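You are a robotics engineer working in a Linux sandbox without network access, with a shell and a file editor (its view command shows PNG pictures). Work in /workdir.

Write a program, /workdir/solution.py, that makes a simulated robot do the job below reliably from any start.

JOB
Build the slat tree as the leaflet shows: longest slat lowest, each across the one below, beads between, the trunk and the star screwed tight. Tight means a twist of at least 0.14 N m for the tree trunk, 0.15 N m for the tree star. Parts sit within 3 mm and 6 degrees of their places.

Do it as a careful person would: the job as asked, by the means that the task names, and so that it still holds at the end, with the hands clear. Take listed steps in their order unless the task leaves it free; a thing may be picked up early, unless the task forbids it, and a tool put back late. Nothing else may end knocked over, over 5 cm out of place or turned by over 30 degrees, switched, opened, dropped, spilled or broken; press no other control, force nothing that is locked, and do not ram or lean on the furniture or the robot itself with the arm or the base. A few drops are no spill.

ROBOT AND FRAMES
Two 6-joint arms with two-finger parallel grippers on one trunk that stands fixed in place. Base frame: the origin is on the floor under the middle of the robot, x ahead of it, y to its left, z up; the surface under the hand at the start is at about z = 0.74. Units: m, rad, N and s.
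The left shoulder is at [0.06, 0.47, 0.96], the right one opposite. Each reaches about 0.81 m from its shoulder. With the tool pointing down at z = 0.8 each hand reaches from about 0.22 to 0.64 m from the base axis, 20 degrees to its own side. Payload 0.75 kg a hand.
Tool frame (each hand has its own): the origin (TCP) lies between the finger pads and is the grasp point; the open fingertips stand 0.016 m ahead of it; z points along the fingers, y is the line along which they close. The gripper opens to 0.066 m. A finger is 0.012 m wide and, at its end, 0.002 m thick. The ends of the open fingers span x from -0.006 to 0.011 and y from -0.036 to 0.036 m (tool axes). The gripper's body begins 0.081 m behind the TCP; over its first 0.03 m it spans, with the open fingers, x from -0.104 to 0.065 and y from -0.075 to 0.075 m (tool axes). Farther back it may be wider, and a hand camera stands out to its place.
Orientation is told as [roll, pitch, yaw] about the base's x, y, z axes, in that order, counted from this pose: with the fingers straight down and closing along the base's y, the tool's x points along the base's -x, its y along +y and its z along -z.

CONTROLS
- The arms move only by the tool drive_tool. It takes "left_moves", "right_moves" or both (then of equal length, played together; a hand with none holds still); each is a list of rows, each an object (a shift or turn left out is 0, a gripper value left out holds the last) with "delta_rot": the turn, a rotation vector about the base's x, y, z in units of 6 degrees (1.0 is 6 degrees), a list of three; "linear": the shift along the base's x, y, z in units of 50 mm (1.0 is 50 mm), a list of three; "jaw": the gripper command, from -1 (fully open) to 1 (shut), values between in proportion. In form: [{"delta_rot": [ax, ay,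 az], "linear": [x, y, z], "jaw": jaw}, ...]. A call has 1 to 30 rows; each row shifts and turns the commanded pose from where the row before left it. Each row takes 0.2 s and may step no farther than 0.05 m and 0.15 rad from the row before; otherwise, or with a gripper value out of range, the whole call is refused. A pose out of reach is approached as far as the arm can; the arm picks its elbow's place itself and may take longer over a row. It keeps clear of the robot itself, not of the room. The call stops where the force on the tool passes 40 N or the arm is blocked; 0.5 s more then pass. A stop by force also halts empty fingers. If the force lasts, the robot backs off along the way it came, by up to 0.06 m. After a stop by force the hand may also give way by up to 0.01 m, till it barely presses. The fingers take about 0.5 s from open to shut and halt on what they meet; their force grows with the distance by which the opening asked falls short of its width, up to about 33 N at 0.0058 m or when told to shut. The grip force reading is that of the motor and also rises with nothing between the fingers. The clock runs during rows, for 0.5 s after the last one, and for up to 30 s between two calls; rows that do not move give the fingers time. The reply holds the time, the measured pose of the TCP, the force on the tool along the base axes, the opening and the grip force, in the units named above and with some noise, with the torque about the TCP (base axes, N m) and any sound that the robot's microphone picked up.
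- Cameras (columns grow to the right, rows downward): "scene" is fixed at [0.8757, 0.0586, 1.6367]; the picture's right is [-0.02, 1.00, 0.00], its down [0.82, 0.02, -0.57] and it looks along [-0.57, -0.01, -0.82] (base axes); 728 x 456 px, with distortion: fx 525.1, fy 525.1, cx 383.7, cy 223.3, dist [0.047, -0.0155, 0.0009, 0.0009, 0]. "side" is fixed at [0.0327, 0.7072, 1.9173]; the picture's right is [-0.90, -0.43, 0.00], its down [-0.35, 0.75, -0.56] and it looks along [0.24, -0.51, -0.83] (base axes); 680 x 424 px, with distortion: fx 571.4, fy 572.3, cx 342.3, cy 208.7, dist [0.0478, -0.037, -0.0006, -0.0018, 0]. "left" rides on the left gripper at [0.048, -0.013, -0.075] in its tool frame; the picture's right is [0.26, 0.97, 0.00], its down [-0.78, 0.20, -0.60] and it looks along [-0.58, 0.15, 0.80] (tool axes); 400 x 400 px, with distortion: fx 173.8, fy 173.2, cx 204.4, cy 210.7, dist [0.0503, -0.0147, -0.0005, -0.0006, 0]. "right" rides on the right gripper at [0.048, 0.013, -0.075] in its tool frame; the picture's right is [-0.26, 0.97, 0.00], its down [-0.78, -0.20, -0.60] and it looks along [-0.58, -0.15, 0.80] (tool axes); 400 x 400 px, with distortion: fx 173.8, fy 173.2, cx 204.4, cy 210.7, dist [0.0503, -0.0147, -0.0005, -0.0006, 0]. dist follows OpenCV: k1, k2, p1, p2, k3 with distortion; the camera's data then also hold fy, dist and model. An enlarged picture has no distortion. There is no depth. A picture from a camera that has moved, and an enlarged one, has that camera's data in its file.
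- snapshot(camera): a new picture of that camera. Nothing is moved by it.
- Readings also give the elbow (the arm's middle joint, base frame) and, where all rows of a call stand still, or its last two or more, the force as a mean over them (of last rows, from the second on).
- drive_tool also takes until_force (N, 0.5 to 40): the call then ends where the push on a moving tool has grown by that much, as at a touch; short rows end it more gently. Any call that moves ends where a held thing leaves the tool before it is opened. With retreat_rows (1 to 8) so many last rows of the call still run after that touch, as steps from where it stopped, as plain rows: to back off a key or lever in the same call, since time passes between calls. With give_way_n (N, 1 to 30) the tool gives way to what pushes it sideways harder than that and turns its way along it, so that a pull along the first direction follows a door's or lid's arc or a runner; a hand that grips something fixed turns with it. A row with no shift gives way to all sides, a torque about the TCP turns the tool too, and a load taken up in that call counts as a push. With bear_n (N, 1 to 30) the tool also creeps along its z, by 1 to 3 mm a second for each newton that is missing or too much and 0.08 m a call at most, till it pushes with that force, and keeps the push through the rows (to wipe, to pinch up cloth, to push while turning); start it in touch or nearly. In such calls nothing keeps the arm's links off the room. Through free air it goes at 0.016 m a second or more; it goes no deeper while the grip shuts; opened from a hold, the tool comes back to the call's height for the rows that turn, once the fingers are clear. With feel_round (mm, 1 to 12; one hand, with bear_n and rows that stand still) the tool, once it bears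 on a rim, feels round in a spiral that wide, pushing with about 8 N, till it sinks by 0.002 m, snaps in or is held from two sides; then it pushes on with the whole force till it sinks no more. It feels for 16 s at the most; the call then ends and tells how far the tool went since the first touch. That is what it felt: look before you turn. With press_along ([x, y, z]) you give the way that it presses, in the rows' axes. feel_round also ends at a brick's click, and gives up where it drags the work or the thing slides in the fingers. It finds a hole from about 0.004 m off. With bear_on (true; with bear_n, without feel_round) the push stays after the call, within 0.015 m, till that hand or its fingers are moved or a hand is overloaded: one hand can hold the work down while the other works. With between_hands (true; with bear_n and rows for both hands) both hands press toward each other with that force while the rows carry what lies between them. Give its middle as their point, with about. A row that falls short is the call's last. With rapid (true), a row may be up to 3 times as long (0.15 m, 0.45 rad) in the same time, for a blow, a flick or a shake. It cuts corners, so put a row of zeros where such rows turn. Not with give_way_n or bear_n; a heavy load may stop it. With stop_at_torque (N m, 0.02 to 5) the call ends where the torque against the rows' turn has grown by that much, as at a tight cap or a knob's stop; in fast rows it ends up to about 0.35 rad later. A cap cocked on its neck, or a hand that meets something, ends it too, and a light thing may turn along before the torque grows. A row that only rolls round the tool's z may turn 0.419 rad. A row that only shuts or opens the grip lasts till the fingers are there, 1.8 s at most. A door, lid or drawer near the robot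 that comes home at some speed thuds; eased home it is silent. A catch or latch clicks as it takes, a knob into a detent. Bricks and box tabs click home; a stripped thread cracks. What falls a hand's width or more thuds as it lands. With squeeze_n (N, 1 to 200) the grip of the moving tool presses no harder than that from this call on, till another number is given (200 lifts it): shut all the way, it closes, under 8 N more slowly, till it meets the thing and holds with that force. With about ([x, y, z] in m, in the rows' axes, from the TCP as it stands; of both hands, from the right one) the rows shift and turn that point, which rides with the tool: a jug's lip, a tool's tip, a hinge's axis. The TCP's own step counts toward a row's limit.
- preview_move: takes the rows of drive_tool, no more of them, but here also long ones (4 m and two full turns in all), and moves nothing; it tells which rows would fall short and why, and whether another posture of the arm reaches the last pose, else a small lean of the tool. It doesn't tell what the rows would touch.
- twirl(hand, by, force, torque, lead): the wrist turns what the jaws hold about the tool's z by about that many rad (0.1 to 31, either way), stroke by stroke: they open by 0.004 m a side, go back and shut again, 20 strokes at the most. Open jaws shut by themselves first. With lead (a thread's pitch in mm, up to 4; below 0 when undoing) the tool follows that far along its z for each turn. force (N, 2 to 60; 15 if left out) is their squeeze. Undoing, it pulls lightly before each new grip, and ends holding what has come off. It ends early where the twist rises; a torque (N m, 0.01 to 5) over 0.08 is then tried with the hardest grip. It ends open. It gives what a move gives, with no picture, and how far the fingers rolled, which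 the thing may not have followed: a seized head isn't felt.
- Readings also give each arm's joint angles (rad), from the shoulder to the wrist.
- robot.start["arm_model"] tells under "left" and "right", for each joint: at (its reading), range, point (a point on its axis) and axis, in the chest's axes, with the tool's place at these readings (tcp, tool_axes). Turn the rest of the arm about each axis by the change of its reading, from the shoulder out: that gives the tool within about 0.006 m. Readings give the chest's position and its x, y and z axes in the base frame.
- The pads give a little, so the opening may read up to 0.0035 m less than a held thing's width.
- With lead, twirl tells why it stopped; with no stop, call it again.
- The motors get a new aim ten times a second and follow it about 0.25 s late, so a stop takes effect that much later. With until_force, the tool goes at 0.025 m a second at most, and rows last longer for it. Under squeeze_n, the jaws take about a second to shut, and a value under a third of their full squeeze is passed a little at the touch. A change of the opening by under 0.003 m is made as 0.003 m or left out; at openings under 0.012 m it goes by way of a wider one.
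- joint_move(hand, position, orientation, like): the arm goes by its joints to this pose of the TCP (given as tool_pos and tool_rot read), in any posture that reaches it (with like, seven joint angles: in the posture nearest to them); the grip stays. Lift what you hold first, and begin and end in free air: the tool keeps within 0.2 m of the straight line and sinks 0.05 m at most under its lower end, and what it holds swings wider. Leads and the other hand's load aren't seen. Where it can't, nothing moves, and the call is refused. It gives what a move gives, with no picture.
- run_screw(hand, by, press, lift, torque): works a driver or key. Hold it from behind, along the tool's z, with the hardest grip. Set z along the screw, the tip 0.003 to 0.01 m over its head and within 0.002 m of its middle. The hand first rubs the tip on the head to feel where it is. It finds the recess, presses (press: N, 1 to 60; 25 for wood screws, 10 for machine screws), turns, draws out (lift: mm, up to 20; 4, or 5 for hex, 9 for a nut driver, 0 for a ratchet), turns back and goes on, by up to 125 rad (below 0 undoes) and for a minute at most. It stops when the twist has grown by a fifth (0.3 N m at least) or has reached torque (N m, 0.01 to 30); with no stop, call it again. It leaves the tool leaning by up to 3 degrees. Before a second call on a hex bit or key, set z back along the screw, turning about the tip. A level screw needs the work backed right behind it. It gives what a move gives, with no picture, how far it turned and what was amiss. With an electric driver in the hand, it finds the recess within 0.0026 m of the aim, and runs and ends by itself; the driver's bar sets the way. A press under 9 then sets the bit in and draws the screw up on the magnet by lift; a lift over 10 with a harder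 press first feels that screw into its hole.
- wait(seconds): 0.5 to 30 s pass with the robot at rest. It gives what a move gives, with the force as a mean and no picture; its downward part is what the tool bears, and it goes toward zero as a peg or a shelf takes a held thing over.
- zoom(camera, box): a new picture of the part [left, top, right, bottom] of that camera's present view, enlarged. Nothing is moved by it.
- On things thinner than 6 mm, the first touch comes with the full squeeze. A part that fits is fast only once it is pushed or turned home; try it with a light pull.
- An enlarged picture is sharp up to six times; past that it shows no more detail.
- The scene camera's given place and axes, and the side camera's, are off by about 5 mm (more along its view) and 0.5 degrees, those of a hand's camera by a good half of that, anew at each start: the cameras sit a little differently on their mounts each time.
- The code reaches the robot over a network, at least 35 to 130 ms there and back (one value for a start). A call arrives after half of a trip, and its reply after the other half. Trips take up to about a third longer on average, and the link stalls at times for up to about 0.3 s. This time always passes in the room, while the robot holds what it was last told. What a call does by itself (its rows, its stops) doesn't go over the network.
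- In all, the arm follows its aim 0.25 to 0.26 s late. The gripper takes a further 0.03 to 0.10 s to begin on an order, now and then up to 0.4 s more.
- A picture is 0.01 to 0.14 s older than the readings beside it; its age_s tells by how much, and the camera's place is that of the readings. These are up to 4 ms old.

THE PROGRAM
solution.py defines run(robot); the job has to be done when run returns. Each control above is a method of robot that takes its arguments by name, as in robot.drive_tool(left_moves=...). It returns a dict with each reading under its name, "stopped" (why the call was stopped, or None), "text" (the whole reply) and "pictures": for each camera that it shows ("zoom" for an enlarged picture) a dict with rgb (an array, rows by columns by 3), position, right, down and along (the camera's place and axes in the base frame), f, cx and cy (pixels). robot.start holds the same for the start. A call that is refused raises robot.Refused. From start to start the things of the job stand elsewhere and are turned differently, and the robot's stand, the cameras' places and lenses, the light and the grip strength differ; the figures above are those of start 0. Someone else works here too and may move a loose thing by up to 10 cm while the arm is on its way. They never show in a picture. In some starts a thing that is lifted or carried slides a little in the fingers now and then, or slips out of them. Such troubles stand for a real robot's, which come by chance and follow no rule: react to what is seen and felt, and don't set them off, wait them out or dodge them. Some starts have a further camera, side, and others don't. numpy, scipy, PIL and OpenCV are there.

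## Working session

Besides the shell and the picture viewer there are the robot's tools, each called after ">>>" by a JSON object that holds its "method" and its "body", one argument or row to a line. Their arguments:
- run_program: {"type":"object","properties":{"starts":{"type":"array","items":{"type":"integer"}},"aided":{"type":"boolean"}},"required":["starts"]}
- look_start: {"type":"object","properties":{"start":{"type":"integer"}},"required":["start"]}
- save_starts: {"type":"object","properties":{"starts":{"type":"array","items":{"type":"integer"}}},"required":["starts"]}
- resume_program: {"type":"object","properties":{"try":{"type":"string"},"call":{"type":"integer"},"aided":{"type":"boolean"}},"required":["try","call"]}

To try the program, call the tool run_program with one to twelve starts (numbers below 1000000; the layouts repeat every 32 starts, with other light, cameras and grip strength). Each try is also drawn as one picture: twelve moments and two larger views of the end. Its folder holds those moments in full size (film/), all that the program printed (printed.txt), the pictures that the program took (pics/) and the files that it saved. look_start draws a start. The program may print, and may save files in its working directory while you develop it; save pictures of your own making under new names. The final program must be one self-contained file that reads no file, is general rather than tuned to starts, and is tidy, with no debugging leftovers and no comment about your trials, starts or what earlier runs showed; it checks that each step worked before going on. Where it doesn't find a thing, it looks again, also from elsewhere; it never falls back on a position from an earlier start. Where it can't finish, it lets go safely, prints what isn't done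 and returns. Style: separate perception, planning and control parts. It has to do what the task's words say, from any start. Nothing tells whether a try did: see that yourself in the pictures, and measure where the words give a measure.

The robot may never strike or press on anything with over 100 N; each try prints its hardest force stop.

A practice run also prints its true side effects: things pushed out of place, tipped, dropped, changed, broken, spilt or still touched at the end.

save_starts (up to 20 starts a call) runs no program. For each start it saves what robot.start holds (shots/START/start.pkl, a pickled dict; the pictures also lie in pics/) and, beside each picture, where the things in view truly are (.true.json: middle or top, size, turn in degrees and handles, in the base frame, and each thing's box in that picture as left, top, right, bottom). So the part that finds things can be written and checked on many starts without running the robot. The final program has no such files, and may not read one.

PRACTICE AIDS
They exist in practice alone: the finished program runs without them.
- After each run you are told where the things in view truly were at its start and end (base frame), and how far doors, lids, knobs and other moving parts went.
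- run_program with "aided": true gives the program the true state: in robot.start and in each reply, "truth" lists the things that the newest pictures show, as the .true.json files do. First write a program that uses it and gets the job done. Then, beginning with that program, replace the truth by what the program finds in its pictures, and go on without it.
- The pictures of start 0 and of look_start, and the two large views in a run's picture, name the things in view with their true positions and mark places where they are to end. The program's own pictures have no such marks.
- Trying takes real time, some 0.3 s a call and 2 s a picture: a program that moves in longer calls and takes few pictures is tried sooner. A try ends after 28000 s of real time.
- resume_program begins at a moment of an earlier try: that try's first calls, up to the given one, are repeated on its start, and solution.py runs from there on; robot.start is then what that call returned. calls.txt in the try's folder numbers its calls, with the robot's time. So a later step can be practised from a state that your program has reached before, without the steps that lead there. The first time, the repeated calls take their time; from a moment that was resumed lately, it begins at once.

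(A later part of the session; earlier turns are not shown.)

>>> {"method": "run_program", "body": {
  "starts": [271,276,277,278,279,280,281,282,283,284,285,286],
  "aided": true
}}

```text
start 271: the program ran to its end; ended at 1584 s after 1059 calls; force stops 0; side effects: none; picture: runs/049_start271/film.png
truly, at the start (base frame, m): cast stone base middle [0.59, 0.116, 0.758], turned 90.0 degrees; tree slat middle [0.465, 0.294, 0.745], turned -86.0 degrees; barrel bead middle [0.355, -0.02, 0.747], turned 145.0 degrees; tree slat middle [0.651, 0.287, 0.745], turned -104.0 degrees; barrel bead middle [0.602, -0.004, 0.747], turned -173.0 degrees; tree slat middle [0.346, 0.342, 0.745], turned -104.0 degrees; barrel bead middle [0.438, -0.055, 0.747], turned -172.0 degrees; tree slat middle [0.579, 0.316, 0.745], turned -105.0 degrees; barrel bead middle [0.366, -0.141, 0.747], turned 157.0 degrees; tree slat middle [0.408, 0.19, 0.745], turned -100.0 degrees; barrel bead middle [0.449, -0.207, 0.747], turned -137.0 degrees; tree slat middle [0.517, 0.278, 0.745], turned -90.0 degrees; tree trunk middle [0.54, -0.126, 0.838], turned 176.0 degrees; tree star middle [0.535, -0.206, 0.781], turned -94.0 degrees; trunk holder middle [0.537, -0.166, 0.748], turned -94.0 degrees; ring quarter middle [0.376, -0.335, 0.749], turned -92.0 degrees
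truly, at the end (base frame, m): cast stone base middle [0.35, -0.062, 0.758], turned 41.0 degrees; tree slat middle [0.35, -0.062, 0.805], turned 142.0 degrees; barrel bead middle [0.35, -0.062, 0.921], turned -154.0 degrees; tree slat middle [0.35, -0.062, 0.831], turned -128.0 degrees; barrel bead middle [0.35, -0.062, 0.895], turned 155.0 degrees; tree slat middle [0.35, -0.062, 0.856], turned 142.0 degrees; barrel bead middle [0.35, -0.062, 0.844], turned -173.0 degrees; tree slat middle [0.35, -0.062, 0.882], turned -129.0 degrees; barrel bead middle [0.349, -0.062, 0.818], turned 159.0 degrees; tree slat middle [0.35, -0.062, 0.908], turned 140.0 degrees; barrel bead middle [0.349, -0.062, 0.869], turned -113.0 degrees; tree slat middle [0.35, -0.062, 0.934], turned 49.0 degrees; tree trunk middle [0.35, -0.062, 0.858], turned -133.0 degrees; tree star middle [0.35, -0.062, 0.973], turned -37.0 degrees; ring quarter middle [0.376, -0.335, 0.749], turned -92.0 degrees; ring quarter middle [0.481, -0.336, 0.749], turned -88.0 degrees
To set the base within reach: the bead is not where it was
To put the trunk on the base: the trunk does not go over its pin
The tree is built.
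calls 1059 sim 1582 real 2364 cpu 148

start 276: the program ran to its end; ended at 1505 s after 956 calls; force stops 0; side effects: none; picture: runs/049_start276/film.png
truly, at the start (base frame, m): cast stone base middle [0.478, -0.031, 0.758], turned 12.0 degrees; tree slat middle [0.411, 0.172, 0.745], turned -93.0 degrees; barrel bead middle [0.28, -0.087, 0.747], turned 143.0 degrees; tree slat middle [0.58, 0.183, 0.745], turned -92.0 degrees; barrel bead middle [0.426, -0.169, 0.747], turned -179.0 degrees; tree slat middle [0.288, 0.132, 0.745], turned -70.0 degrees; barrel bead middle [0.382, -0.095, 0.747], turned -142.0 degrees; tree slat middle [0.507, 0.225, 0.745], turned -87.0 degrees; barrel bead middle [0.298, -0.161, 0.747], turned -164.0 degrees; tree slat middle [0.359, 0.129, 0.745], turned -85.0 degrees; barrel bead middle [0.316, -0.311, 0.747], turned -89.0 degrees; tree slat middle [0.46, 0.215, 0.745], turned 84.0 degrees; tree trunk middle [0.499, -0.169, 0.838], turned -154.0 degrees; tree star middle [0.534, -0.241, 0.781], turned -64.0 degrees; trunk holder middle [0.517, -0.205, 0.748], turned -64.0 degrees; ring quarter middle [0.326, -0.435, 0.749], turned -92.0 degrees
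truly, at the end (base frame, m): cast stone base middle [0.336, -0.037, 0.758], turned 21.0 degrees; tree slat middle [0.335, -0.036, 0.805], turned 144.0 degrees; barrel bead middle [0.336, -0.036, 0.921], turned 100.0 degrees; tree slat middle [0.336, -0.036, 0.831], turned -128.0 degrees; barrel bead middle [0.336, -0.036, 0.844], turned -143.0 degrees; tree slat middle [0.336, -0.036, 0.857], turned -39.0 degrees; barrel bead middle [0.336, -0.036, 0.895], turned -50.0 degrees; tree slat middle [0.336, -0.036, 0.882], turned 53.0 degrees; barrel bead middle [0.335, -0.036, 0.818], turned -109.0 degrees; tree slat middle [0.336, -0.036, 0.908], turned 142.0 degrees; barrel bead middle [0.336, -0.036, 0.869], turned -61.0 degrees; tree slat middle [0.335, -0.036, 0.934], turned -128.0 degrees; tree trunk middle [0.336, -0.037, 0.858], turned -129.0 degrees; tree star middle [0.336, -0.037, 0.973], turned -26.0 degrees; ring quarter middle [0.326, -0.435, 0.749], turned -92.0 degrees; ring quarter middle [0.431, -0.435, 0.749], turned -88.0 degrees
To thread slat 5: the slat is not where it was
The tree is built.
calls 956 sim 1502 real 2157 cpu 129

start 277: the program ran to its end; ended at 1747 s after 1100 calls; force stops 0; side effects: none; picture: runs/049_start277/film.png
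truly, at the start (base frame, m): cast stone base middle [0.417, -0.035, 0.758], turned 29.0 degrees; tree slat middle [0.358, 0.198, 0.745], turned -89.0 degrees; barrel bead middle [0.325, -0.047, 0.747], turned 171.0 degrees; tree slat middle [0.532, 0.142, 0.745], turned -90.0 degrees; barrel bead middle [0.406, -0.135, 0.747], turned -167.0 degrees; tree slat middle [0.255, 0.249, 0.745], turned -99.0 degrees; barrel bead middle [0.342, -0.171, 0.747], turned 155.0 degrees; tree slat middle [0.475, 0.234, 0.745], turned -80.0 degrees; barrel bead middle [0.284, -0.191, 0.747], turned -162.0 degrees; tree slat middle [0.298, 0.086, 0.745], turned -106.0 degrees; barrel bead middle [0.349, -0.271, 0.747], turned -176.0 degrees; tree slat middle [0.442, 0.083, 0.745], turned -90.0 degrees; tree trunk middle [0.442, -0.221, 0.838], turned -150.0 degrees; tree star middle [0.482, -0.291, 0.781], turned -60.0 degrees; trunk holder middle [0.462, -0.256, 0.748], turned -60.0 degrees; ring quarter middle [0.276, -0.435, 0.749], turned -92.0 degrees
truly, at the end (base frame, m): cast stone base middle [0.334, -0.05, 0.758], turned 33.0 degrees; tree slat middle [0.334, -0.05, 0.805], turned 131.0 degrees; barrel bead middle [0.334, -0.049, 0.895], turned 165.0 degrees; tree slat middle [0.335, -0.049, 0.831], turned -140.0 degrees; barrel bead middle [0.334, -0.05, 0.921], turned -178.0 degrees; tree slat middle [0.334, -0.049, 0.857], turned -50.0 degrees; barrel bead middle [0.335, -0.049, 0.818], turned 171.0 degrees; tree slat middle [0.334, -0.049, 0.882], turned 41.0 degrees; barrel bead middle [0.335, -0.05, 0.844], turned -119.0 degrees; tree slat middle [0.334, -0.049, 0.908], turned -50.0 degrees; barrel bead middle [0.334, -0.049, 0.869], turned -130.0 degrees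; tree slat middle [0.334, -0.05, 0.934], turned -139.0 degrees; tree trunk middle [0.334, -0.05, 0.858], turned 16.0 degrees; tree star middle [0.334, -0.05, 0.973], turned 154.0 degrees; ring quarter middle [0.276, -0.435, 0.749], turned -92.0 degrees; ring quarter middle [0.381, -0.435, 0.749], turned -88.0 degrees
The tree is built.
calls 1100 sim 1744 real 2630 cpu 220

start 278: the program ran to its end; ended at 1601 s after 992 calls; force stops 0; side effects: none; picture: runs/049_start278/film.png
truly, at the start (base frame, m): cast stone base middle [0.377, 0.056, 0.758], turned 128.0 degrees; tree slat middle [0.37, 0.234, 0.745], turned -88.0 degrees; barrel bead middle [0.231, -0.025, 0.747], turned -123.0 degrees; tree slat middle [0.544, 0.235, 0.745], turned -95.0 degrees; barrel bead middle [0.284, -0.109, 0.747], turned 143.0 degrees; tree slat middle [0.236, 0.131, 0.745], turned -77.0 degrees; barrel bead middle [0.39, -0.152, 0.747], turned 169.0 degrees; tree slat middle [0.485, 0.207, 0.745], turned -77.0 degrees; barrel bead middle [0.364, -0.094, 0.747], turned 147.0 degrees; tree slat middle [0.313, 0.255, 0.745], turned -98.0 degrees; barrel bead middle [0.302, -0.218, 0.747], turned 105.0 degrees; tree slat middle [0.428, 0.291, 0.745], turned -84.0 degrees; tree trunk middle [0.517, -0.121, 0.838], turned 152.0 degrees; tree star middle [0.479, -0.191, 0.781], turned -118.0 degrees; trunk holder middle [0.498, -0.156, 0.748], turned -118.0 degrees; leaflet middle [0.698, -0.046, 0.873], turned -96.0 degrees
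truly, at the end (base frame, m): cast stone base middle [0.323, -0.032, 0.758], turned 111.0 degrees; tree slat middle [0.323, -0.032, 0.805], turned -43.0 degrees; barrel bead middle [0.323, -0.032, 0.869], turned -68.0 degrees; tree slat middle [0.323, -0.032, 0.831], turned -133.0 degrees; barrel bead middle [0.323, -0.032, 0.895], turned 150.0 degrees; tree slat middle [0.323, -0.032, 0.857], turned 135.0 degrees; barrel bead middle [0.323, -0.033, 0.818], turned -117.0 degrees; tree slat middle [0.323, -0.032, 0.882], turned 45.0 degrees; barrel bead middle [0.323, -0.032, 0.921], turned 167.0 degrees; tree slat middle [0.323, -0.032, 0.908], turned 137.0 degrees; barrel bead middle [0.323, -0.032, 0.844], turned 112.0 degrees; tree slat middle [0.323, -0.032, 0.934], turned 46.0 degrees; tree trunk middle [0.323, -0.032, 0.858], turned -177.0 degrees; tree star middle [0.323, -0.032, 0.973], turned -13.0 degrees; ring quarter middle [0.276, -0.385, 0.749], turned -92.0 degrees; ring quarter middle [0.381, -0.385, 0.749], turned -88.0 degrees
To thread slat 1: the slat is not where it was
The tree is built.
calls 992 sim 1595 real 2313 cpu 157

start 279: the program ran to its end; ended at 1463 s after 971 calls; force stops 0; side effects: none; picture: runs/049_start279/film.png
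truly, at the start (base frame, m): cast stone base middle [0.487, 0.0, 0.758], turned 148.0 degrees; tree slat middle [0.364, 0.255, 0.745], turned -90.0 degrees; barrel bead middle [0.241, 0.027, 0.747], turned 175.0 degrees; tree slat middle [0.523, 0.251, 0.745], turned -88.0 degrees; barrel bead middle [0.285, -0.05, 0.747], turned -179.0 degrees; tree slat middle [0.224, 0.231, 0.745], turned -97.0 degrees; barrel bead middle [0.28, -0.148, 0.747], turned -160.0 degrees; tree slat middle [0.48, 0.25, 0.745], turned -91.0 degrees; barrel bead middle [0.48, -0.105, 0.747], turned 148.0 degrees; tree slat middle [0.311, 0.298, 0.745], turned -98.0 degrees; barrel bead middle [0.363, -0.164, 0.747], turned 170.0 degrees; tree slat middle [0.425, 0.164, 0.745], turned -65.0 degrees; tree trunk middle [0.561, -0.131, 0.838], turned 177.0 degrees; tree star middle [0.557, -0.211, 0.781], turned -93.0 degrees; trunk holder middle [0.559, -0.171, 0.748], turned -93.0 degrees; ring quarter middle [0.276, -0.385, 0.749], turned -92.0 degrees
truly, at the end (base frame, m): cast stone base middle [0.368, -0.06, 0.758], turned 130.0 degrees; tree slat middle [0.368, -0.06, 0.805], turned 156.0 degrees; barrel bead middle [0.368, -0.061, 0.895], turned -149.0 degrees; tree slat middle [0.368, -0.06, 0.831], turned -116.0 degrees; barrel bead middle [0.368, -0.061, 0.921], turned -142.0 degrees; tree slat middle [0.368, -0.061, 0.856], turned -26.0 degrees; barrel bead middle [0.368, -0.06, 0.869], turned -139.0 degrees; tree slat middle [0.368, -0.061, 0.882], turned 63.0 degrees; barrel bead middle [0.368, -0.06, 0.844], turned 157.0 degrees; tree slat middle [0.368, -0.06, 0.908], turned 155.0 degrees; barrel bead middle [0.368, -0.06, 0.818], turned 174.0 degrees; tree slat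 middle [0.368, -0.061, 0.934], turned -114.0 degrees; tree trunk middle [0.368, -0.06, 0.858], turned -166.0 degrees; tree star middle [0.368, -0.06, 0.973], turned -20.0 degrees; ring quarter middle [0.276, -0.385, 0.749], turned -92.0 degrees; ring quarter middle [0.381, -0.385, 0.749], turned -88.0 degrees
The tree is built.
calls 971 sim 1459 real 2230 cpu 141

start 280: the program ran to its end; ended at 1469 s after 929 calls; force stops 0; side effects: none; picture: runs/049_start280/film.png
truly, at the start (base frame, m): cast stone base middle [0.479, 0.035, 0.758], turned -13.0 degrees; tree slat middle [0.464, 0.31, 0.745], turned -82.0 degrees; barrel bead middle [0.504, -0.13, 0.747], turned 64.0 degrees; tree slat middle [0.629, 0.26, 0.745], turned -94.0 degrees; barrel bead middle [0.397, -0.062, 0.747], turned 47.0 degrees; tree slat middle [0.33, 0.325, 0.745], turned -83.0 degrees; barrel bead middle [0.48, -0.176, 0.747], turned -150.0 degrees; tree slat middle [0.572, 0.279, 0.745], turned -98.0 degrees; barrel bead middle [0.399, -0.138, 0.747], turned -176.0 degrees; tree slat middle [0.396, 0.259, 0.745], turned -98.0 degrees; barrel bead middle [0.383, -0.213, 0.747], turned -67.0 degrees; tree slat middle [0.521, 0.29, 0.745], turned -94.0 degrees; tree trunk middle [0.608, -0.062, 0.838], turned 174.0 degrees; tree star middle [0.599, -0.142, 0.781], turned -96.0 degrees; ring quarter middle [0.376, -0.335, 0.749], turned -92.0 degrees; trunk holder middle [0.603, -0.102, 0.748], turned -96.0 degrees
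truly, at the end (base frame, m): cast stone base middle [0.329, -0.097, 0.758], turned -47.0 degrees; tree slat middle [0.329, -0.097, 0.805], turned 147.0 degrees; barrel bead middle [0.329, -0.097, 0.869], turned 77.0 degrees; tree slat middle [0.329, -0.097, 0.831], turned -122.0 degrees; barrel bead middle [0.329, -0.097, 0.895], turned 75.0 degrees; tree slat middle [0.329, -0.097, 0.857], turned 148.0 degrees; barrel bead middle [0.329, -0.097, 0.844], turned -146.0 degrees; tree slat middle [0.329, -0.097, 0.882], turned -123.0 degrees; barrel bead middle [0.329, -0.097, 0.921], turned -168.0 degrees; tree slat middle [0.329, -0.097, 0.908], turned 147.0 degrees; barrel bead middle [0.329, -0.097, 0.818], turned -59.0 degrees; tree slat middle [0.329, -0.097, 0.934], turned -121.0 degrees; tree trunk middle [0.329, -0.097, 0.858], turned -146.0 degrees; tree star middle [0.329, -0.097, 0.973], turned -36.0 degrees; ring quarter middle [0.376, -0.335, 0.749], turned -92.0 degrees; ring quarter middle [0.481, -0.335, 0.749], turned -88.0 degrees
The tree is built.
calls 929 sim 1466 real 2020 cpu 119

start 281: the program ran to its end; ended at 1487 s after 952 calls; force stops 0; side effects: none; picture: runs/049_start281/film.png
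truly, at the start (base frame, m): cast stone base middle [0.357, 0.017, 0.758], turned 178.0 degrees; tree slat middle [0.46, 0.211, 0.745], turned -95.0 degrees; barrel bead middle [0.351, -0.159, 0.747], turned 111.0 degrees; tree slat middle [0.646, 0.143, 0.745], turned -87.0 degrees; barrel bead middle [0.402, -0.108, 0.747], turned 167.0 degrees; tree slat middle [0.346, 0.182, 0.745], turned -106.0 degrees; barrel bead middle [0.365, -0.215, 0.747], turned -177.0 degrees; tree slat middle [0.582, 0.21, 0.745], turned -101.0 degrees; barrel bead middle [0.439, -0.164, 0.747], turned -153.0 degrees; tree slat middle [0.406, 0.211, 0.745], turned -89.0 degrees; barrel bead middle [0.444, -0.277, 0.747], turned -179.0 degrees; tree slat middle [0.518, 0.084, 0.745], turned -87.0 degrees; tree trunk middle [0.61, -0.041, 0.838], turned 176.0 degrees; tree star middle [0.605, -0.121, 0.781], turned -94.0 degrees; trunk holder middle [0.607, -0.081, 0.748], turned -94.0 degrees; ring quarter middle [0.376, -0.435, 0.749], turned -92.0 degrees
truly, at the end (base frame, m): cast stone base middle [0.342, -0.048, 0.758], turned 169.0 degrees; tree slat middle [0.342, -0.048, 0.805], turned 146.0 degrees; barrel bead middle [0.342, -0.048, 0.869], turned 120.0 degrees; tree slat middle [0.342, -0.048, 0.831], turned -125.0 degrees; barrel bead middle [0.342, -0.048, 0.921], turned 136.0 degrees; tree slat middle [0.342, -0.048, 0.856], turned 144.0 degrees; barrel bead middle [0.342, -0.048, 0.844], turned -156.0 degrees; tree slat middle [0.342, -0.048, 0.882], turned -125.0 degrees; barrel bead middle [0.342, -0.048, 0.818], turned 160.0 degrees; tree slat middle [0.342, -0.048, 0.908], turned 144.0 degrees; barrel bead middle [0.341, -0.048, 0.895], turned -140.0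 degrees; tree slat middle [0.342, -0.048, 0.934], turned -125.0 degrees; tree trunk middle [0.342, -0.048, 0.858], turned -59.0 degrees; tree star middle [0.342, -0.048, 0.973], turned -19.0 degrees; ring quarter middle [0.376, -0.435, 0.749], turned -92.0 degrees; ring quarter middle [0.481, -0.436, 0.749], turned -88.0 degrees
To put the trunk on the base: the base is not where it was
To thread bead 1: the bead is not where it was
The tree is built.
calls 952 sim 1483 real 2106 cpu 130

start 282: the program ran to its end; ended at 1743 s after 1101 calls; force stops 1, the hardest at 40 N; side effects: none; picture: runs/049_start282/film.png
truly, at the start (base frame, m): cast stone base middle [0.373, 0.022, 0.758], turned 112.0 degrees; tree slat middle [0.476, 0.195, 0.745], turned -92.0 degrees; barrel bead middle [0.495, -0.087, 0.747], turned 174.0 degrees; tree slat middle [0.644, 0.182, 0.745], turned -91.0 degrees; barrel bead middle [0.523, -0.209, 0.747], turned -178.0 degrees; tree slat middle [0.348, 0.213, 0.745], turned -95.0 degrees; barrel bead middle [0.454, -0.164, 0.747], turned 170.0 degrees; tree slat middle [0.573, 0.236, 0.745], turned -86.0 degrees; barrel bead middle [0.455, -0.268, 0.747], turned 176.0 degrees; tree slat middle [0.419, 0.152, 0.745], turned -109.0 degrees; barrel bead middle [0.413, -0.246, 0.747], turned 172.0 degrees; tree slat middle [0.568, 0.099, 0.745], turned -111.0 degrees; tree trunk middle [0.578, -0.035, 0.838], turned -168.0 degrees; tree star middle [0.595, -0.113, 0.781], turned -78.0 degrees; trunk holder middle [0.587, -0.074, 0.748], turned -78.0 degrees; ring quarter middle [0.376, -0.435, 0.749], turned -92.0 degrees
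truly, at the end (base frame, m): cast stone base middle [0.346, -0.087, 0.758], turned -79.0 degrees; tree slat middle [0.345, -0.086, 0.805], turned -140.0 degrees; barrel bead middle [0.346, -0.086, 0.844], turned 120.0 degrees; tree slat middle [0.346, -0.086, 0.831], turned -50.0 degrees; barrel bead middle [0.346, -0.086, 0.895], turned -158.0 degrees; tree slat middle [0.346, -0.086, 0.856], turned 39.0 degrees; barrel bead middle [0.346, -0.086, 0.818], turned 117.0 degrees; tree slat middle [0.346, -0.086, 0.882], turned -52.0 degrees; barrel bead middle [0.346, -0.086, 0.921], turned -164.0 degrees; tree slat middle [0.346, -0.086, 0.908], turned -142.0 degrees; barrel bead middle [0.346, -0.086, 0.869], turned 178.0 degrees; tree slat middle [0.345, -0.087, 0.934], turned -52.0 degrees; tree trunk middle [0.346, -0.087, 0.858], turned 2.0 degrees; tree star middle [0.346, -0.087, 0.973], turned -40.0 degrees; ring quarter middle [0.376, -0.435, 0.749], turned -92.0 degrees; ring quarter middle [0.481, -0.436, 0.749], turned -88.0 degrees
To put the trunk on the base: the base is not where it was
To set the base within reach: the left hand was stopped: stopped in row 5 (left hand): the force on the tool passed its limit at 40 N (the readings are from after the stop); the commanded pose is now the measured one
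To screw the trunk tight: the fingertips are not on the base
To screw the trunk tight: the fingertips are not on the base
The tree is built.
calls 1101 sim 1739 real 2495 cpu 173

start 283: the program ran to its end; ended at 1505 s after 982 calls; force stops 0; side effects: none; picture: runs/049_start283/film.png
truly, at the start (base frame, m): cast stone base middle [0.352, 0.049, 0.758], turned -179.0 degrees; tree slat middle [0.473, 0.31, 0.745], turned -95.0 degrees; barrel bead middle [0.412, -0.059, 0.747], turned 123.0 degrees; tree slat middle [0.639, 0.215, 0.745], turned -96.0 degrees; barrel bead middle [0.482, 0.03, 0.747], turned -177.0 degrees; tree slat middle [0.367, 0.337, 0.745], turned -90.0 degrees; barrel bead middle [0.342, -0.086, 0.747], turned -152.0 degrees; tree slat middle [0.536, 0.168, 0.745], turned -98.0 degrees; barrel bead middle [0.474, -0.1, 0.747], turned 116.0 degrees; tree slat middle [0.413, 0.254, 0.745], turned -93.0 degrees; barrel bead middle [0.46, -0.208, 0.747], turned -178.0 degrees; tree slat middle [0.549, 0.335, 0.745], turned -80.0 degrees; tree trunk middle [0.618, -0.068, 0.838], turned 151.0 degrees; tree star middle [0.579, -0.138, 0.781], turned -119.0 degrees; ring quarter middle [0.376, -0.335, 0.749], turned -92.0 degrees
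truly, at the end (base frame, m): cast stone base middle [0.337, -0.053, 0.758], turned 173.0 degrees; tree slat middle [0.337, -0.053, 0.805], turned 143.0 degrees; barrel bead middle [0.337, -0.053, 0.895], turned 99.0 degrees; tree slat middle [0.337, -0.053, 0.831], turned -127.0 degrees; barrel bead middle [0.337, -0.053, 0.844], turned -177.0 degrees; tree slat middle [0.338, -0.053, 0.856], turned 143.0 degrees; barrel bead middle [0.337, -0.053, 0.869], turned 103.0 degrees; tree slat middle [0.337, -0.053, 0.882], turned -127.0 degrees; barrel bead middle [0.337, -0.053, 0.818], turned 135.0 degrees; tree slat middle [0.337, -0.053, 0.908], turned 142.0 degrees; barrel bead middle [0.337, -0.053, 0.921], turned -145.0 degrees; tree slat middle [0.337, -0.053, 0.934], turned -127.0 degrees; tree trunk middle [0.337, -0.053, 0.858], turned 142.0 degrees; tree star middle [0.337, -0.053, 0.973], turned -16.0 degrees; ring quarter middle [0.376, -0.335, 0.749], turned -92.0 degrees; ring quarter middle [0.481, -0.336, 0.749], turned -88.0 degrees
To thread bead 3: the bead is not where it was
The tree is built.
calls 982 sim 1500 real 2156 cpu 133

start 284: the program ran to its end; ended at 322 s after 244 calls; force stops 0; side effects: none; picture: runs/049_start284/film.png
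truly, at the start (base frame, m): cast stone base middle [0.399, -0.025, 0.758], turned -31.0 degrees; tree slat middle [0.412, 0.169, 0.745], turned -86.0 degrees; barrel bead middle [0.435, -0.173, 0.747], turned 180.0 degrees; tree slat middle [0.582, 0.07, 0.745], turned -90.0 degrees; barrel bead middle [0.305, -0.187, 0.747], turned 179.0 degrees; tree slat middle [0.282, 0.046, 0.745], turned -95.0 degrees; barrel bead middle [0.347, -0.23, 0.747], turned 148.0 degrees; tree slat middle [0.528, 0.121, 0.745], turned -101.0 degrees; barrel bead middle [0.425, -0.308, 0.747], turned -168.0 degrees; tree slat middle [0.36, 0.167, 0.745], turned -85.0 degrees; barrel bead middle [0.287, -0.334, 0.747], turned -19.0 degrees; tree slat middle [0.475, 0.143, 0.745], turned -96.0 degrees; tree trunk middle [0.495, -0.207, 0.838], turned 178.0 degrees; tree star middle [0.491, -0.287, 0.781], turned -92.0 degrees; trunk holder middle [0.493, -0.247, 0.748], turned -92.0 degrees; ring quarter middle [0.326, -0.485, 0.749], turned -92.0 degrees
truly, at the end (base frame, m): cast stone base middle [0.353, -0.049, 0.758], turned -16.0 degrees; tree slat middle [0.412, 0.169, 0.745], turned -86.0 degrees; barrel bead middle [0.435, -0.173, 0.747], turned 180.0 degrees; tree slat middle [0.582, 0.07, 0.745], turned -90.0 degrees; barrel bead middle [0.305, -0.187, 0.747], turned 179.0 degrees; tree slat middle [0.282, 0.046, 0.745], turned -95.0 degrees; barrel bead middle [0.347, -0.23, 0.747], turned 148.0 degrees; tree slat middle [0.528, 0.121, 0.745], turned -101.0 degrees; barrel bead middle [0.425, -0.308, 0.747], turned -168.0 degrees; tree slat middle [0.36, 0.167, 0.745], turned -85.0 degrees; barrel bead middle [0.287, -0.334, 0.747], turned -19.0 degrees; tree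 slat middle [0.475, 0.143, 0.745], turned -96.0 degrees; tree trunk middle [0.458, -0.018, 0.763], turned -114.0 degrees; tree star middle [0.49, -0.287, 0.781], turned -92.0 degrees; ring quarter middle [0.326, -0.485, 0.749], turned -92.0 degrees; trunk holder middle [0.493, -0.247, 0.748], turned -93.0 degrees
To screw the trunk tight: the trunk is not where it was
To put the trunk on the base: the trunk was out of reach
To put the trunk on the base: the fingers missed the trunk
To put the trunk on the base: the fingers missed the trunk
To put the trunk on the base: the trunk was out of reach
To put the trunk on the base: the trunk was out of reach
To put the trunk on the base: the trunk was out of reach
To put the trunk on the base: the trunk was out of reach
Not done: put the trunk on the base; screw the trunk tight; thread slat 1; thread bead 1; thread slat 2; set slat 2 across; thread bead 2; thread slat 3; set slat 3 across; thread bead 3; thread slat 4; set slat 4 across; thread bead 4; thread slat 5; set slat 5 across; thread bead 5; thread slat 6; set slat 6 across; check the slats; put the star on; screw the star tight; check the tree
calls 244 sim 306 real 322 cpu 56

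start 285: the program ran to its end; ended at 1633 s after 1058 calls; force stops 0; side effects: none; picture: runs/049_start285/film.png
truly, at the start (base frame, m): cast stone base middle [0.438, 0.048, 0.758], turned 113.0 degrees; tree slat middle [0.405, 0.229, 0.745], turned -93.0 degrees; barrel bead middle [0.461, -0.084, 0.747], turned -48.0 degrees; tree slat middle [0.589, 0.28, 0.745], turned -90.0 degrees; barrel bead middle [0.313, -0.107, 0.747], turned -179.0 degrees; tree slat middle [0.295, 0.158, 0.745], turned -109.0 degrees; barrel bead middle [0.354, -0.125, 0.747], turned 164.0 degrees; tree slat middle [0.597, 0.119, 0.745], turned -90.0 degrees; barrel bead middle [0.363, -0.205, 0.747], turned -180.0 degrees; tree slat middle [0.36, 0.281, 0.745], turned -93.0 degrees; barrel bead middle [0.283, -0.153, 0.747], turned 83.0 degrees; tree slat middle [0.473, 0.316, 0.745], turned -52.0 degrees; tree trunk middle [0.539, -0.089, 0.838], turned -157.0 degrees; tree star middle [0.57, -0.162, 0.781], turned -67.0 degrees; trunk holder middle [0.555, -0.125, 0.748], turned -67.0 degrees; ring quarter middle [0.326, -0.385, 0.749], turned -92.0 degrees
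truly, at the end (base frame, m): cast stone base middle [0.318, -0.031, 0.758], turned 91.0 degrees; tree slat middle [0.318, -0.031, 0.805], turned -134.0 degrees; barrel bead middle [0.318, -0.031, 0.869], turned -24.0 degrees; tree slat middle [0.319, -0.031, 0.831], turned -43.0 degrees; barrel bead middle [0.318, -0.031, 0.921], turned 154.0 degrees; tree slat middle [0.318, -0.031, 0.856], turned -133.0 degrees; barrel bead middle [0.318, -0.031, 0.818], turned 179.0 degrees; tree slat middle [0.318, -0.031, 0.882], turned -43.0 degrees; barrel bead middle [0.318, -0.031, 0.895], turned 176.0 degrees; tree slat middle [0.318, -0.031, 0.908], turned 47.0 degrees; barrel bead middle [0.318, -0.031, 0.844], turned 58.0 degrees; tree slat middle [0.318, -0.031, 0.934], turned 136.0 degrees; tree trunk middle [0.318, -0.031, 0.858], turned -145.0 degrees; tree star middle [0.318, -0.031, 0.973], turned 147.0 degrees; ring quarter middle [0.326, -0.385, 0.749], turned -92.0 degrees; ring quarter middle [0.431, -0.385, 0.749], turned -88.0 degrees
To set the base within reach: the bead is not where it was
The tree is built.
calls 1058 sim 1630 real 2699 cpu 198

start 286: the program ran to its end; ended at 1315 s after 849 calls; force stops 0; side effects: none; picture: runs/049_start286/film.png
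truly, at the start (base frame, m): cast stone base middle [0.373, -0.107, 0.758], turned 61.0 degrees; tree slat middle [0.359, 0.145, 0.745], turned -87.0 degrees; barrel bead middle [0.231, -0.136, 0.747], turned 36.0 degrees; tree slat middle [0.546, 0.086, 0.745], turned -82.0 degrees; barrel bead middle [0.474, -0.138, 0.747], turned -162.0 degrees; tree slat middle [0.242, 0.152, 0.745], turned 112.0 degrees; barrel bead middle [0.272, -0.148, 0.747], turned 180.0 degrees; tree slat middle [0.471, 0.189, 0.745], turned -95.0 degrees; barrel bead middle [0.36, -0.217, 0.747], turned -159.0 degrees; tree slat middle [0.308, 0.188, 0.745], turned -90.0 degrees; barrel bead middle [0.296, -0.356, 0.747], turned -178.0 degrees; tree slat middle [0.405, 0.177, 0.745], turned -91.0 degrees; tree trunk middle [0.483, -0.267, 0.838], turned 178.0 degrees; tree star middle [0.48, -0.347, 0.781], turned -92.0 degrees; trunk holder middle [0.482, -0.307, 0.748], turned -92.0 degrees; ring quarter middle [0.381, -0.485, 0.749], turned -88.0 degrees
truly, at the end (base frame, m): cast stone base middle [0.34, -0.042, 0.758], turned 69.0 degrees; tree slat middle [0.34, -0.043, 0.805], turned 144.0 degrees; barrel bead middle [0.341, -0.043, 0.844], turned 47.0 degrees; tree slat middle [0.34, -0.043, 0.831], turned -125.0 degrees; barrel bead middle [0.341, -0.043, 0.869], turned -141.0 degrees; tree slat middle [0.341, -0.043, 0.857], turned 144.0 degrees; barrel bead middle [0.341, -0.043, 0.818], turned -128.0 degrees; tree slat middle [0.34, -0.043, 0.882], turned -125.0 degrees; barrel bead middle [0.34, -0.043, 0.895], turned -136.0 degrees; tree slat middle [0.34, -0.043, 0.908], turned 143.0 degrees; barrel bead middle [0.34, -0.043, 0.921], turned 132.0 degrees; tree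 slat middle [0.34, -0.043, 0.934], turned -128.0 degrees; tree trunk middle [0.34, -0.042, 0.858], turned -14.0 degrees; tree star middle [0.34, -0.042, 0.973], turned -11.0 degrees; ring quarter middle [0.276, -0.485, 0.749], turned -92.0 degrees; trunk holder middle [0.48, -0.307, 0.748], turned -92.0 degrees
The tree is built.
calls 849 sim 1311 real 2089 cpu 124
```

```bash
cd /workdir; ls runs | tail -20; df -h . | tail -1; cat dev/tr.sh; wc -l src/*; ls runs/049_start284
```

```text
048_start267
048_start268
048_start270
048_start271
048_start272
048_start273
048_start274
048_start275
049_start271
049_start276
049_start277
049_start278
049_start279
049_start280
049_start281
049_start282
049_start283
049_start284
049_start285
049_start286
/dev/vda        252G   44G   38G  54% /
#!/bin/bash
# tr.sh RUN.START FROM TO [exclude pattern]
r=$(printf %03d ${1%.*}); awk -v a=$2 -v b=$3 '$1+0>=a && $1+0<=b' /workdir/runs/${r}_start${1#*.}/trace.txt | cut -c1-${W:-125} | grep -Ev "${4:-press }"
   149 src/10_geometry.py
   171 src/20_shapes.py
   303 src/30_estimate.py
   310 src/32_filter.py
    63 src/34_hand.py
   356 src/36_scene.py
   165 src/40_space.py
   355 src/42_plan.py
   158 src/50_control.py
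   303 src/54_skills.py
   450 src/60_job.py
  2783 total
calls.txt
film
film.png
log_00.pkl
log_01.pkl
log_02.pkl
pics
printed.txt
solution.py
start.pkl
state_0000.pkl
state_0028.pkl
state_0055.pkl
state_0120.pkl
state_0128.pkl
state_0149.pkl
state_0159.pkl
state_0171.pkl
state_0186.pkl
state_0199.pkl
state_0214.pkl
state_0224.pkl
state_0234.pkl
state_0244.pkl
trace.txt
```

```bash
cd /workdir; cat runs/049_start284/printed.txt | head -50; wc runs/049_start284/trace.txt; cat dev/y1.py
```

```text
To screw the trunk tight: the trunk is not where it was
To put the trunk on the base: the trunk was out of reach
To put the trunk on the base: the fingers missed the trunk
To put the trunk on the base: the fingers missed the trunk
To put the trunk on the base: the trunk was out of reach
To put the trunk on the base: the trunk was out of reach
To put the trunk on the base: the trunk was out of reach
To put the trunk on the base: the trunk was out of reach
Not done: put the trunk on the base; screw the trunk tight; thread slat 1; thread bead 1; thread slat 2; set slat 2 across; thread bead 2; thread slat 3; set slat 3 across; thread bead 3; thread slat 4; set slat 4 across; thread bead 4; thread slat 5; set slat 5 across; thread bead 5; thread slat 6; set slat 6 across; check the slats; put the star on; screw the star tight; check the tree
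calls 244 sim 306 real 322 cpu 56
  256  2701 14668 runs/049_start284/trace.txt

# ---- dev wrapper: logging only ----
import pickle,time,traceback,os
np.set_printoptions(precision=1,suppress=True,linewidth=200)
LOG=[];REPLAY=None;STOP=None;RESUME=None;HOOK=None
import glob,io,sys
if os.path.exists('/workdir/dev/opt.py'): exec(open('/workdir/dev/opt.py').read())
def folder(n):
    a,_,b=str(n).partition('.');return glob.glob('/workdir/runs/%03d_start%s'%(int(a),b or '*'))[0]
class Halt(BaseException): pass
class Spy:
    def __init__(s,r):
        s.r=r;s.start=r.start;s.Refused=r.Refused;s.tag='';s.n=0;s.old=[];s.clock=0;s.depth=0;s.out=open('trace.txt','w');s.truth=None;s.skip=None
        if REPLAY:
            d=folder(REPLAY[0]);s.start=pickle.load(open(d+'/start.pkl','rb'))
            s.old=[e for f in sorted(glob.glob(d+'/log_*.pkl')) for e in pickle.load(open(f,'rb'))];s.old=([None]*(s.old[0]['n']-1)+s.old)[:REPLAY[1]]
    def say(s,*a): print('%4d %5.0f %s'%(s.n,s.clock,' '*s.depth),*a,file=s.out,flush=True)
    def __getattr__(s,n):
        def f(**k):
            if s.n<len(s.old):
                e=s.old[s.n];assert (e['kind']=='pic')==(n in('snapshot','zoom')),(s.n,n)
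                r=e['r'] if e['kind']=='move' else dict(pictures={'zoom' if n=='zoom' else k['camera']:e['pic']},truth=e['truth'])
                if s.n==len(s.old)-1: s.say('-- live from here')
            else: r=getattr(s.r,n)(**k)
            s.n+=1;s.clock=r.get('clock',s.clock)
            if n in('snapshot','zoom'): LOG.append(dict(kind='pic',tag=s.tag,cam=k['camera'],pic=list(r['pictures'].values())[0],truth=r.get('truth'),n=s.n));s.truth=r.get('truth')
            else:
                LOG.append(dict(kind='move',tag=s.tag,call=n,args=k,r={a:b for a,b in r.items() if a!='pictures'},n=s.n))
                odd=[l for l in r['text'].split('\n') if any(w in l.lower() for w in('sound','heard','thud','click','crack','short'))]
                if r['stopped'] or odd: s.say('!!',r['stopped'],odd)
            return r
        return f
def label(x):
    if isinstance(x,Hand): return x.name
    if isinstance(x,Thing): return x.kind+('%d'%round(x.length/MM) if x.length else '')
    if isinstance(x,Grasp): return 'G(%s %s lean%.0f off%.0f c%.2f)'%(x.hand.name,label(x.thing),x.style[1]/DEG,x.style[2]/MM,x.cost)
    if isinstance(x,(float,np.floating)): return '%.3g'%x
    if isinstance(x,(int,str,bool,np.bool_)): return str(x)
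    if isinstance(x,np.ndarray) and x.shape==(4,4): return str((x[:3,3]/MM).round().astype(int))
    return ''
NAMES={'tree slat':'slat','barrel bead':'bead','cast stone base':'base','tree trunk':'trunk','tree star':'star','trunk holder':'holder'}
def instrument(spy,job):
    def wrapm(cls,name,after=None):
        g=getattr(cls,name)
        def f(self,*a,**k):
            spy.say(name,*[l for l in map(label,a) if l]);spy.depth+=1;old=spy.tag;spy.tag=name
            try:
                r=g(self,*a,**k)
                if after: spy.say('=',after(self,a,r))
                return r
            except Setback as e:
                if not hasattr(e,'said'): e.said=1;spy.say('SETBACK',e)
                raise
            finally: spy.depth-=1;spy.tag=old
        setattr(cls,name,f)
    inv=lambda s,a,r:' '.join('%s(%d,%d)'%(label(t),t.credit,len(t.witnesses)) for t in s.world.things)
    for n in 'survey look_again'.split(): wrapm(Job,n,inv)
    for n in 'recover inspect_top check_slats locate_tree place_base set_trunk screw_trunk add_layer square set_star screw_star check_tree clear_hands put_aside'.split():
        if hasattr(Job,n): wrapm(Job,n)
    def wrapq(cls,name,after):
        g=getattr(cls,name)
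        def f(self,*a,**k):
            r=g(self,*a,**k);spy.say(name,after(self,a,r));return r
        setattr(cls,name,f)
    wrapm(Skills,'pick',lambda s,a,r:('gap %.1f'%(a[0].hand.gap/MM),'in hand',str((a[0].thing.local[:3,3]-a[0].grip[:3,3])/MM),str(turn_vector(a[0].thing.local[:3,:3]@a[0].grip[:3,:3].T)/DEG)))
    for n in 'set_down thread hold_down regrip draw'.split(): wrapm(Skills,n)
    wrapm(Skills,'wrench',lambda s,a,r:r)
    wrapq(Skills,'line_up',lambda s,a,r:(r,str(a[0].miss(a[1](0),a[0].load().local[:3,3])/MM)))
    def wraps(name,after):
        g=getattr(Skills,name)
        def f(*a):
            r=g(*a);spy.say(name,after(a,r));return r
        setattr(Skills,name,staticmethod(f))
    wraps('stroke',lambda a,r:(r,a[0].twist,'q6 %.2f'%a[0].arm.read[5],'z %.1f'%(a[1].local[2,3]/MM)))
    wraps('spin',lambda a,r:(r,a[0].twist,'gap %.1f'%(a[0].gap/MM),'z %.1f'%(job.trunk.local[2,3]/MM)))
    wrapq(Hand,'press',lambda s,a,r:'%s %s lag %s z %.1f'%(s.name,a[0]/MM,s.lag/MM,(s.load() or s.tool).place()[2]/MM))
    wrapq(Hand,'roll',lambda s,a,r:'%.2f %s %s q6 %.2f'%(a[0],r,s.twist,s.arm.read[5]))
    wrapq(Scene,'relocate',lambda s,a,r:r)
    wrapq(Skills,'enter',lambda s,a,r:(r,str((a[0].load().place()-a[2].point())/MM)))
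    wrapq(Job,'measure_slats',lambda s,a,r:' '.join('%.1f/%.1f'%tuple(-s.askew(k)/DEG) for k in range(2,len(s.stack),2)))
    wrapq(Hand,'holds',lambda s,a,r:(r,s.gap))
    def record(view,sightings):
        W=job.world;e=view.entry
        if e and e['kind']=='pic':
            e.update(campose=view.camera.pose(),white=view.camera.white,things=[(t.kind,t.length,t.pose()) for t in W.things],tools=[(h.pose(),h.gap) for h in W.hands])
    v0=View.__init__
    def vinit(self,*a): v0(self,*a);self.entry=LOG[-1] if LOG else None
    View.__init__=vinit
    g0=Scene.study
    def study(self,view):
        t0=time.process_time();b=view.camera.pose();S=g0(self,view);d=inverse(b)@view.camera.pose();record(view,S)
        spy.say('. %s%s %.1fmm %.1fdeg'%(view.camera.name[:2],'z' if view.lens.distortion is None else '',norm(d[:3,3])/MM,norm(turn_vector(d[:3,:3]))/DEG),' '.join('%s%d%s'%(t.kind[:2].upper() if q.missing else t.kind[:2],min(9,q.share*10),'' if q.missing else '!' if q.amiss else '' if q.seen else '?') for t,q in S.items() if q.points>=8),'%.1fs'%(time.process_time()-t0))
        return S
    Scene.study=study
    for n in('measure','take_stock'):
        def mk(g):
            def f(self,view,*a):
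                r=g(self,view,*a)
                for v in (view if isinstance(view,list) else [view]):
                    if v: record(v,None)
                return r
            return f
        setattr(Scene,n,mk(getattr(Scene,n)))
    p0=Job.attempt
    def attempt(self,name,step):
        if STOP and STOP in name: raise Halt()
        with open('state_%04d.pkl'%spy.n,'wb') as f: Pk(f).dump((name,job.__dict__))
        def traced():
            try: step()
            except Setback as e:
                if not hasattr(e,'said'): spy.say('SETBACK',e)
                raise
            except Exception: spy.say('CRASH',traceback.format_exc()[-1500:]);print('CRASH');raise
        return p0(self,name,traced)
    Job.attempt=attempt
    r0=Scene.refit
    def refit(self,views,S,thing,slack):
        p=thing.pose();r0(self,views,S,thing,slack);d=inverse(p)@thing.pose()
        if norm(d[:3,3])>1e-6: spy.say('  REFIT',label(thing),'%.1fmm %.1fdeg'%(norm(d[:3,3])/MM,norm(turn_vector(d[:3,:3]))/DEG))
    Scene.refit=refit
    g1=Filter.update
    def update(self,view,things):
        S=g1(self,view,things)
        if 'refit' in(sys._getframe(1).f_code.co_name,sys._getframe(2).f_code.co_name) and any(q.points>=8 for q in S.values()): spy.say('  again',view.camera.name[:2],' '.join('%s%d%s(%d)'%(t.kind[:2].upper() if q.missing else t.kind[:2],min(9,q.share*10),'!'*(q.amiss and not q.missing),q.merit) for t,q in S.items() if q.points>=8))
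        return S
    Filter.update=update
class Pk(pickle.Pickler):
    def persistent_id(s,o):
        if isinstance(o,Spy): return 'robot'
        if isinstance(o,type) and globals().get(o.__name__) is o and o.__module__==__name__: return 'c:'+o.__name__
def restore(spy,run,n):
    class Un(pickle.Unpickler):
        def persistent_load(s,p): return spy if p=='robot' else globals()[p[2:]]
    name,d=Un(open(folder(run)+'/state_%04d.pkl'%n,'rb')).load()
    job=Job.__new__(Job);job.__dict__.update(d);spy.n=n
    return job
def run(robot):
    spy=Spy(robot);t0=time.time()
    try:
        job=restore(spy,*RESUME) if RESUME else Job(spy)
        instrument(spy,job)
        if HOOK: HOOK(job,spy)
        job.run()
    except Halt: print('halted')
    except Exception: print(traceback.format_exc()[-900:])
    finally:
        print('calls',spy.n,'sim %.0f'%spy.clock,'real %.0f'%(time.time()-t0),'cpu %.0f'%time.process_time())
        LOG[:]=[shrink(e) for e in LOG]
        pickle.dump(spy.start,open('start.pkl','wb'))
        for k in range(0,len(LOG),120): pickle.dump(LOG[k:k+120],open('log_%02d.pkl'%(k//120),'wb'))
def shrink(e): return e
```

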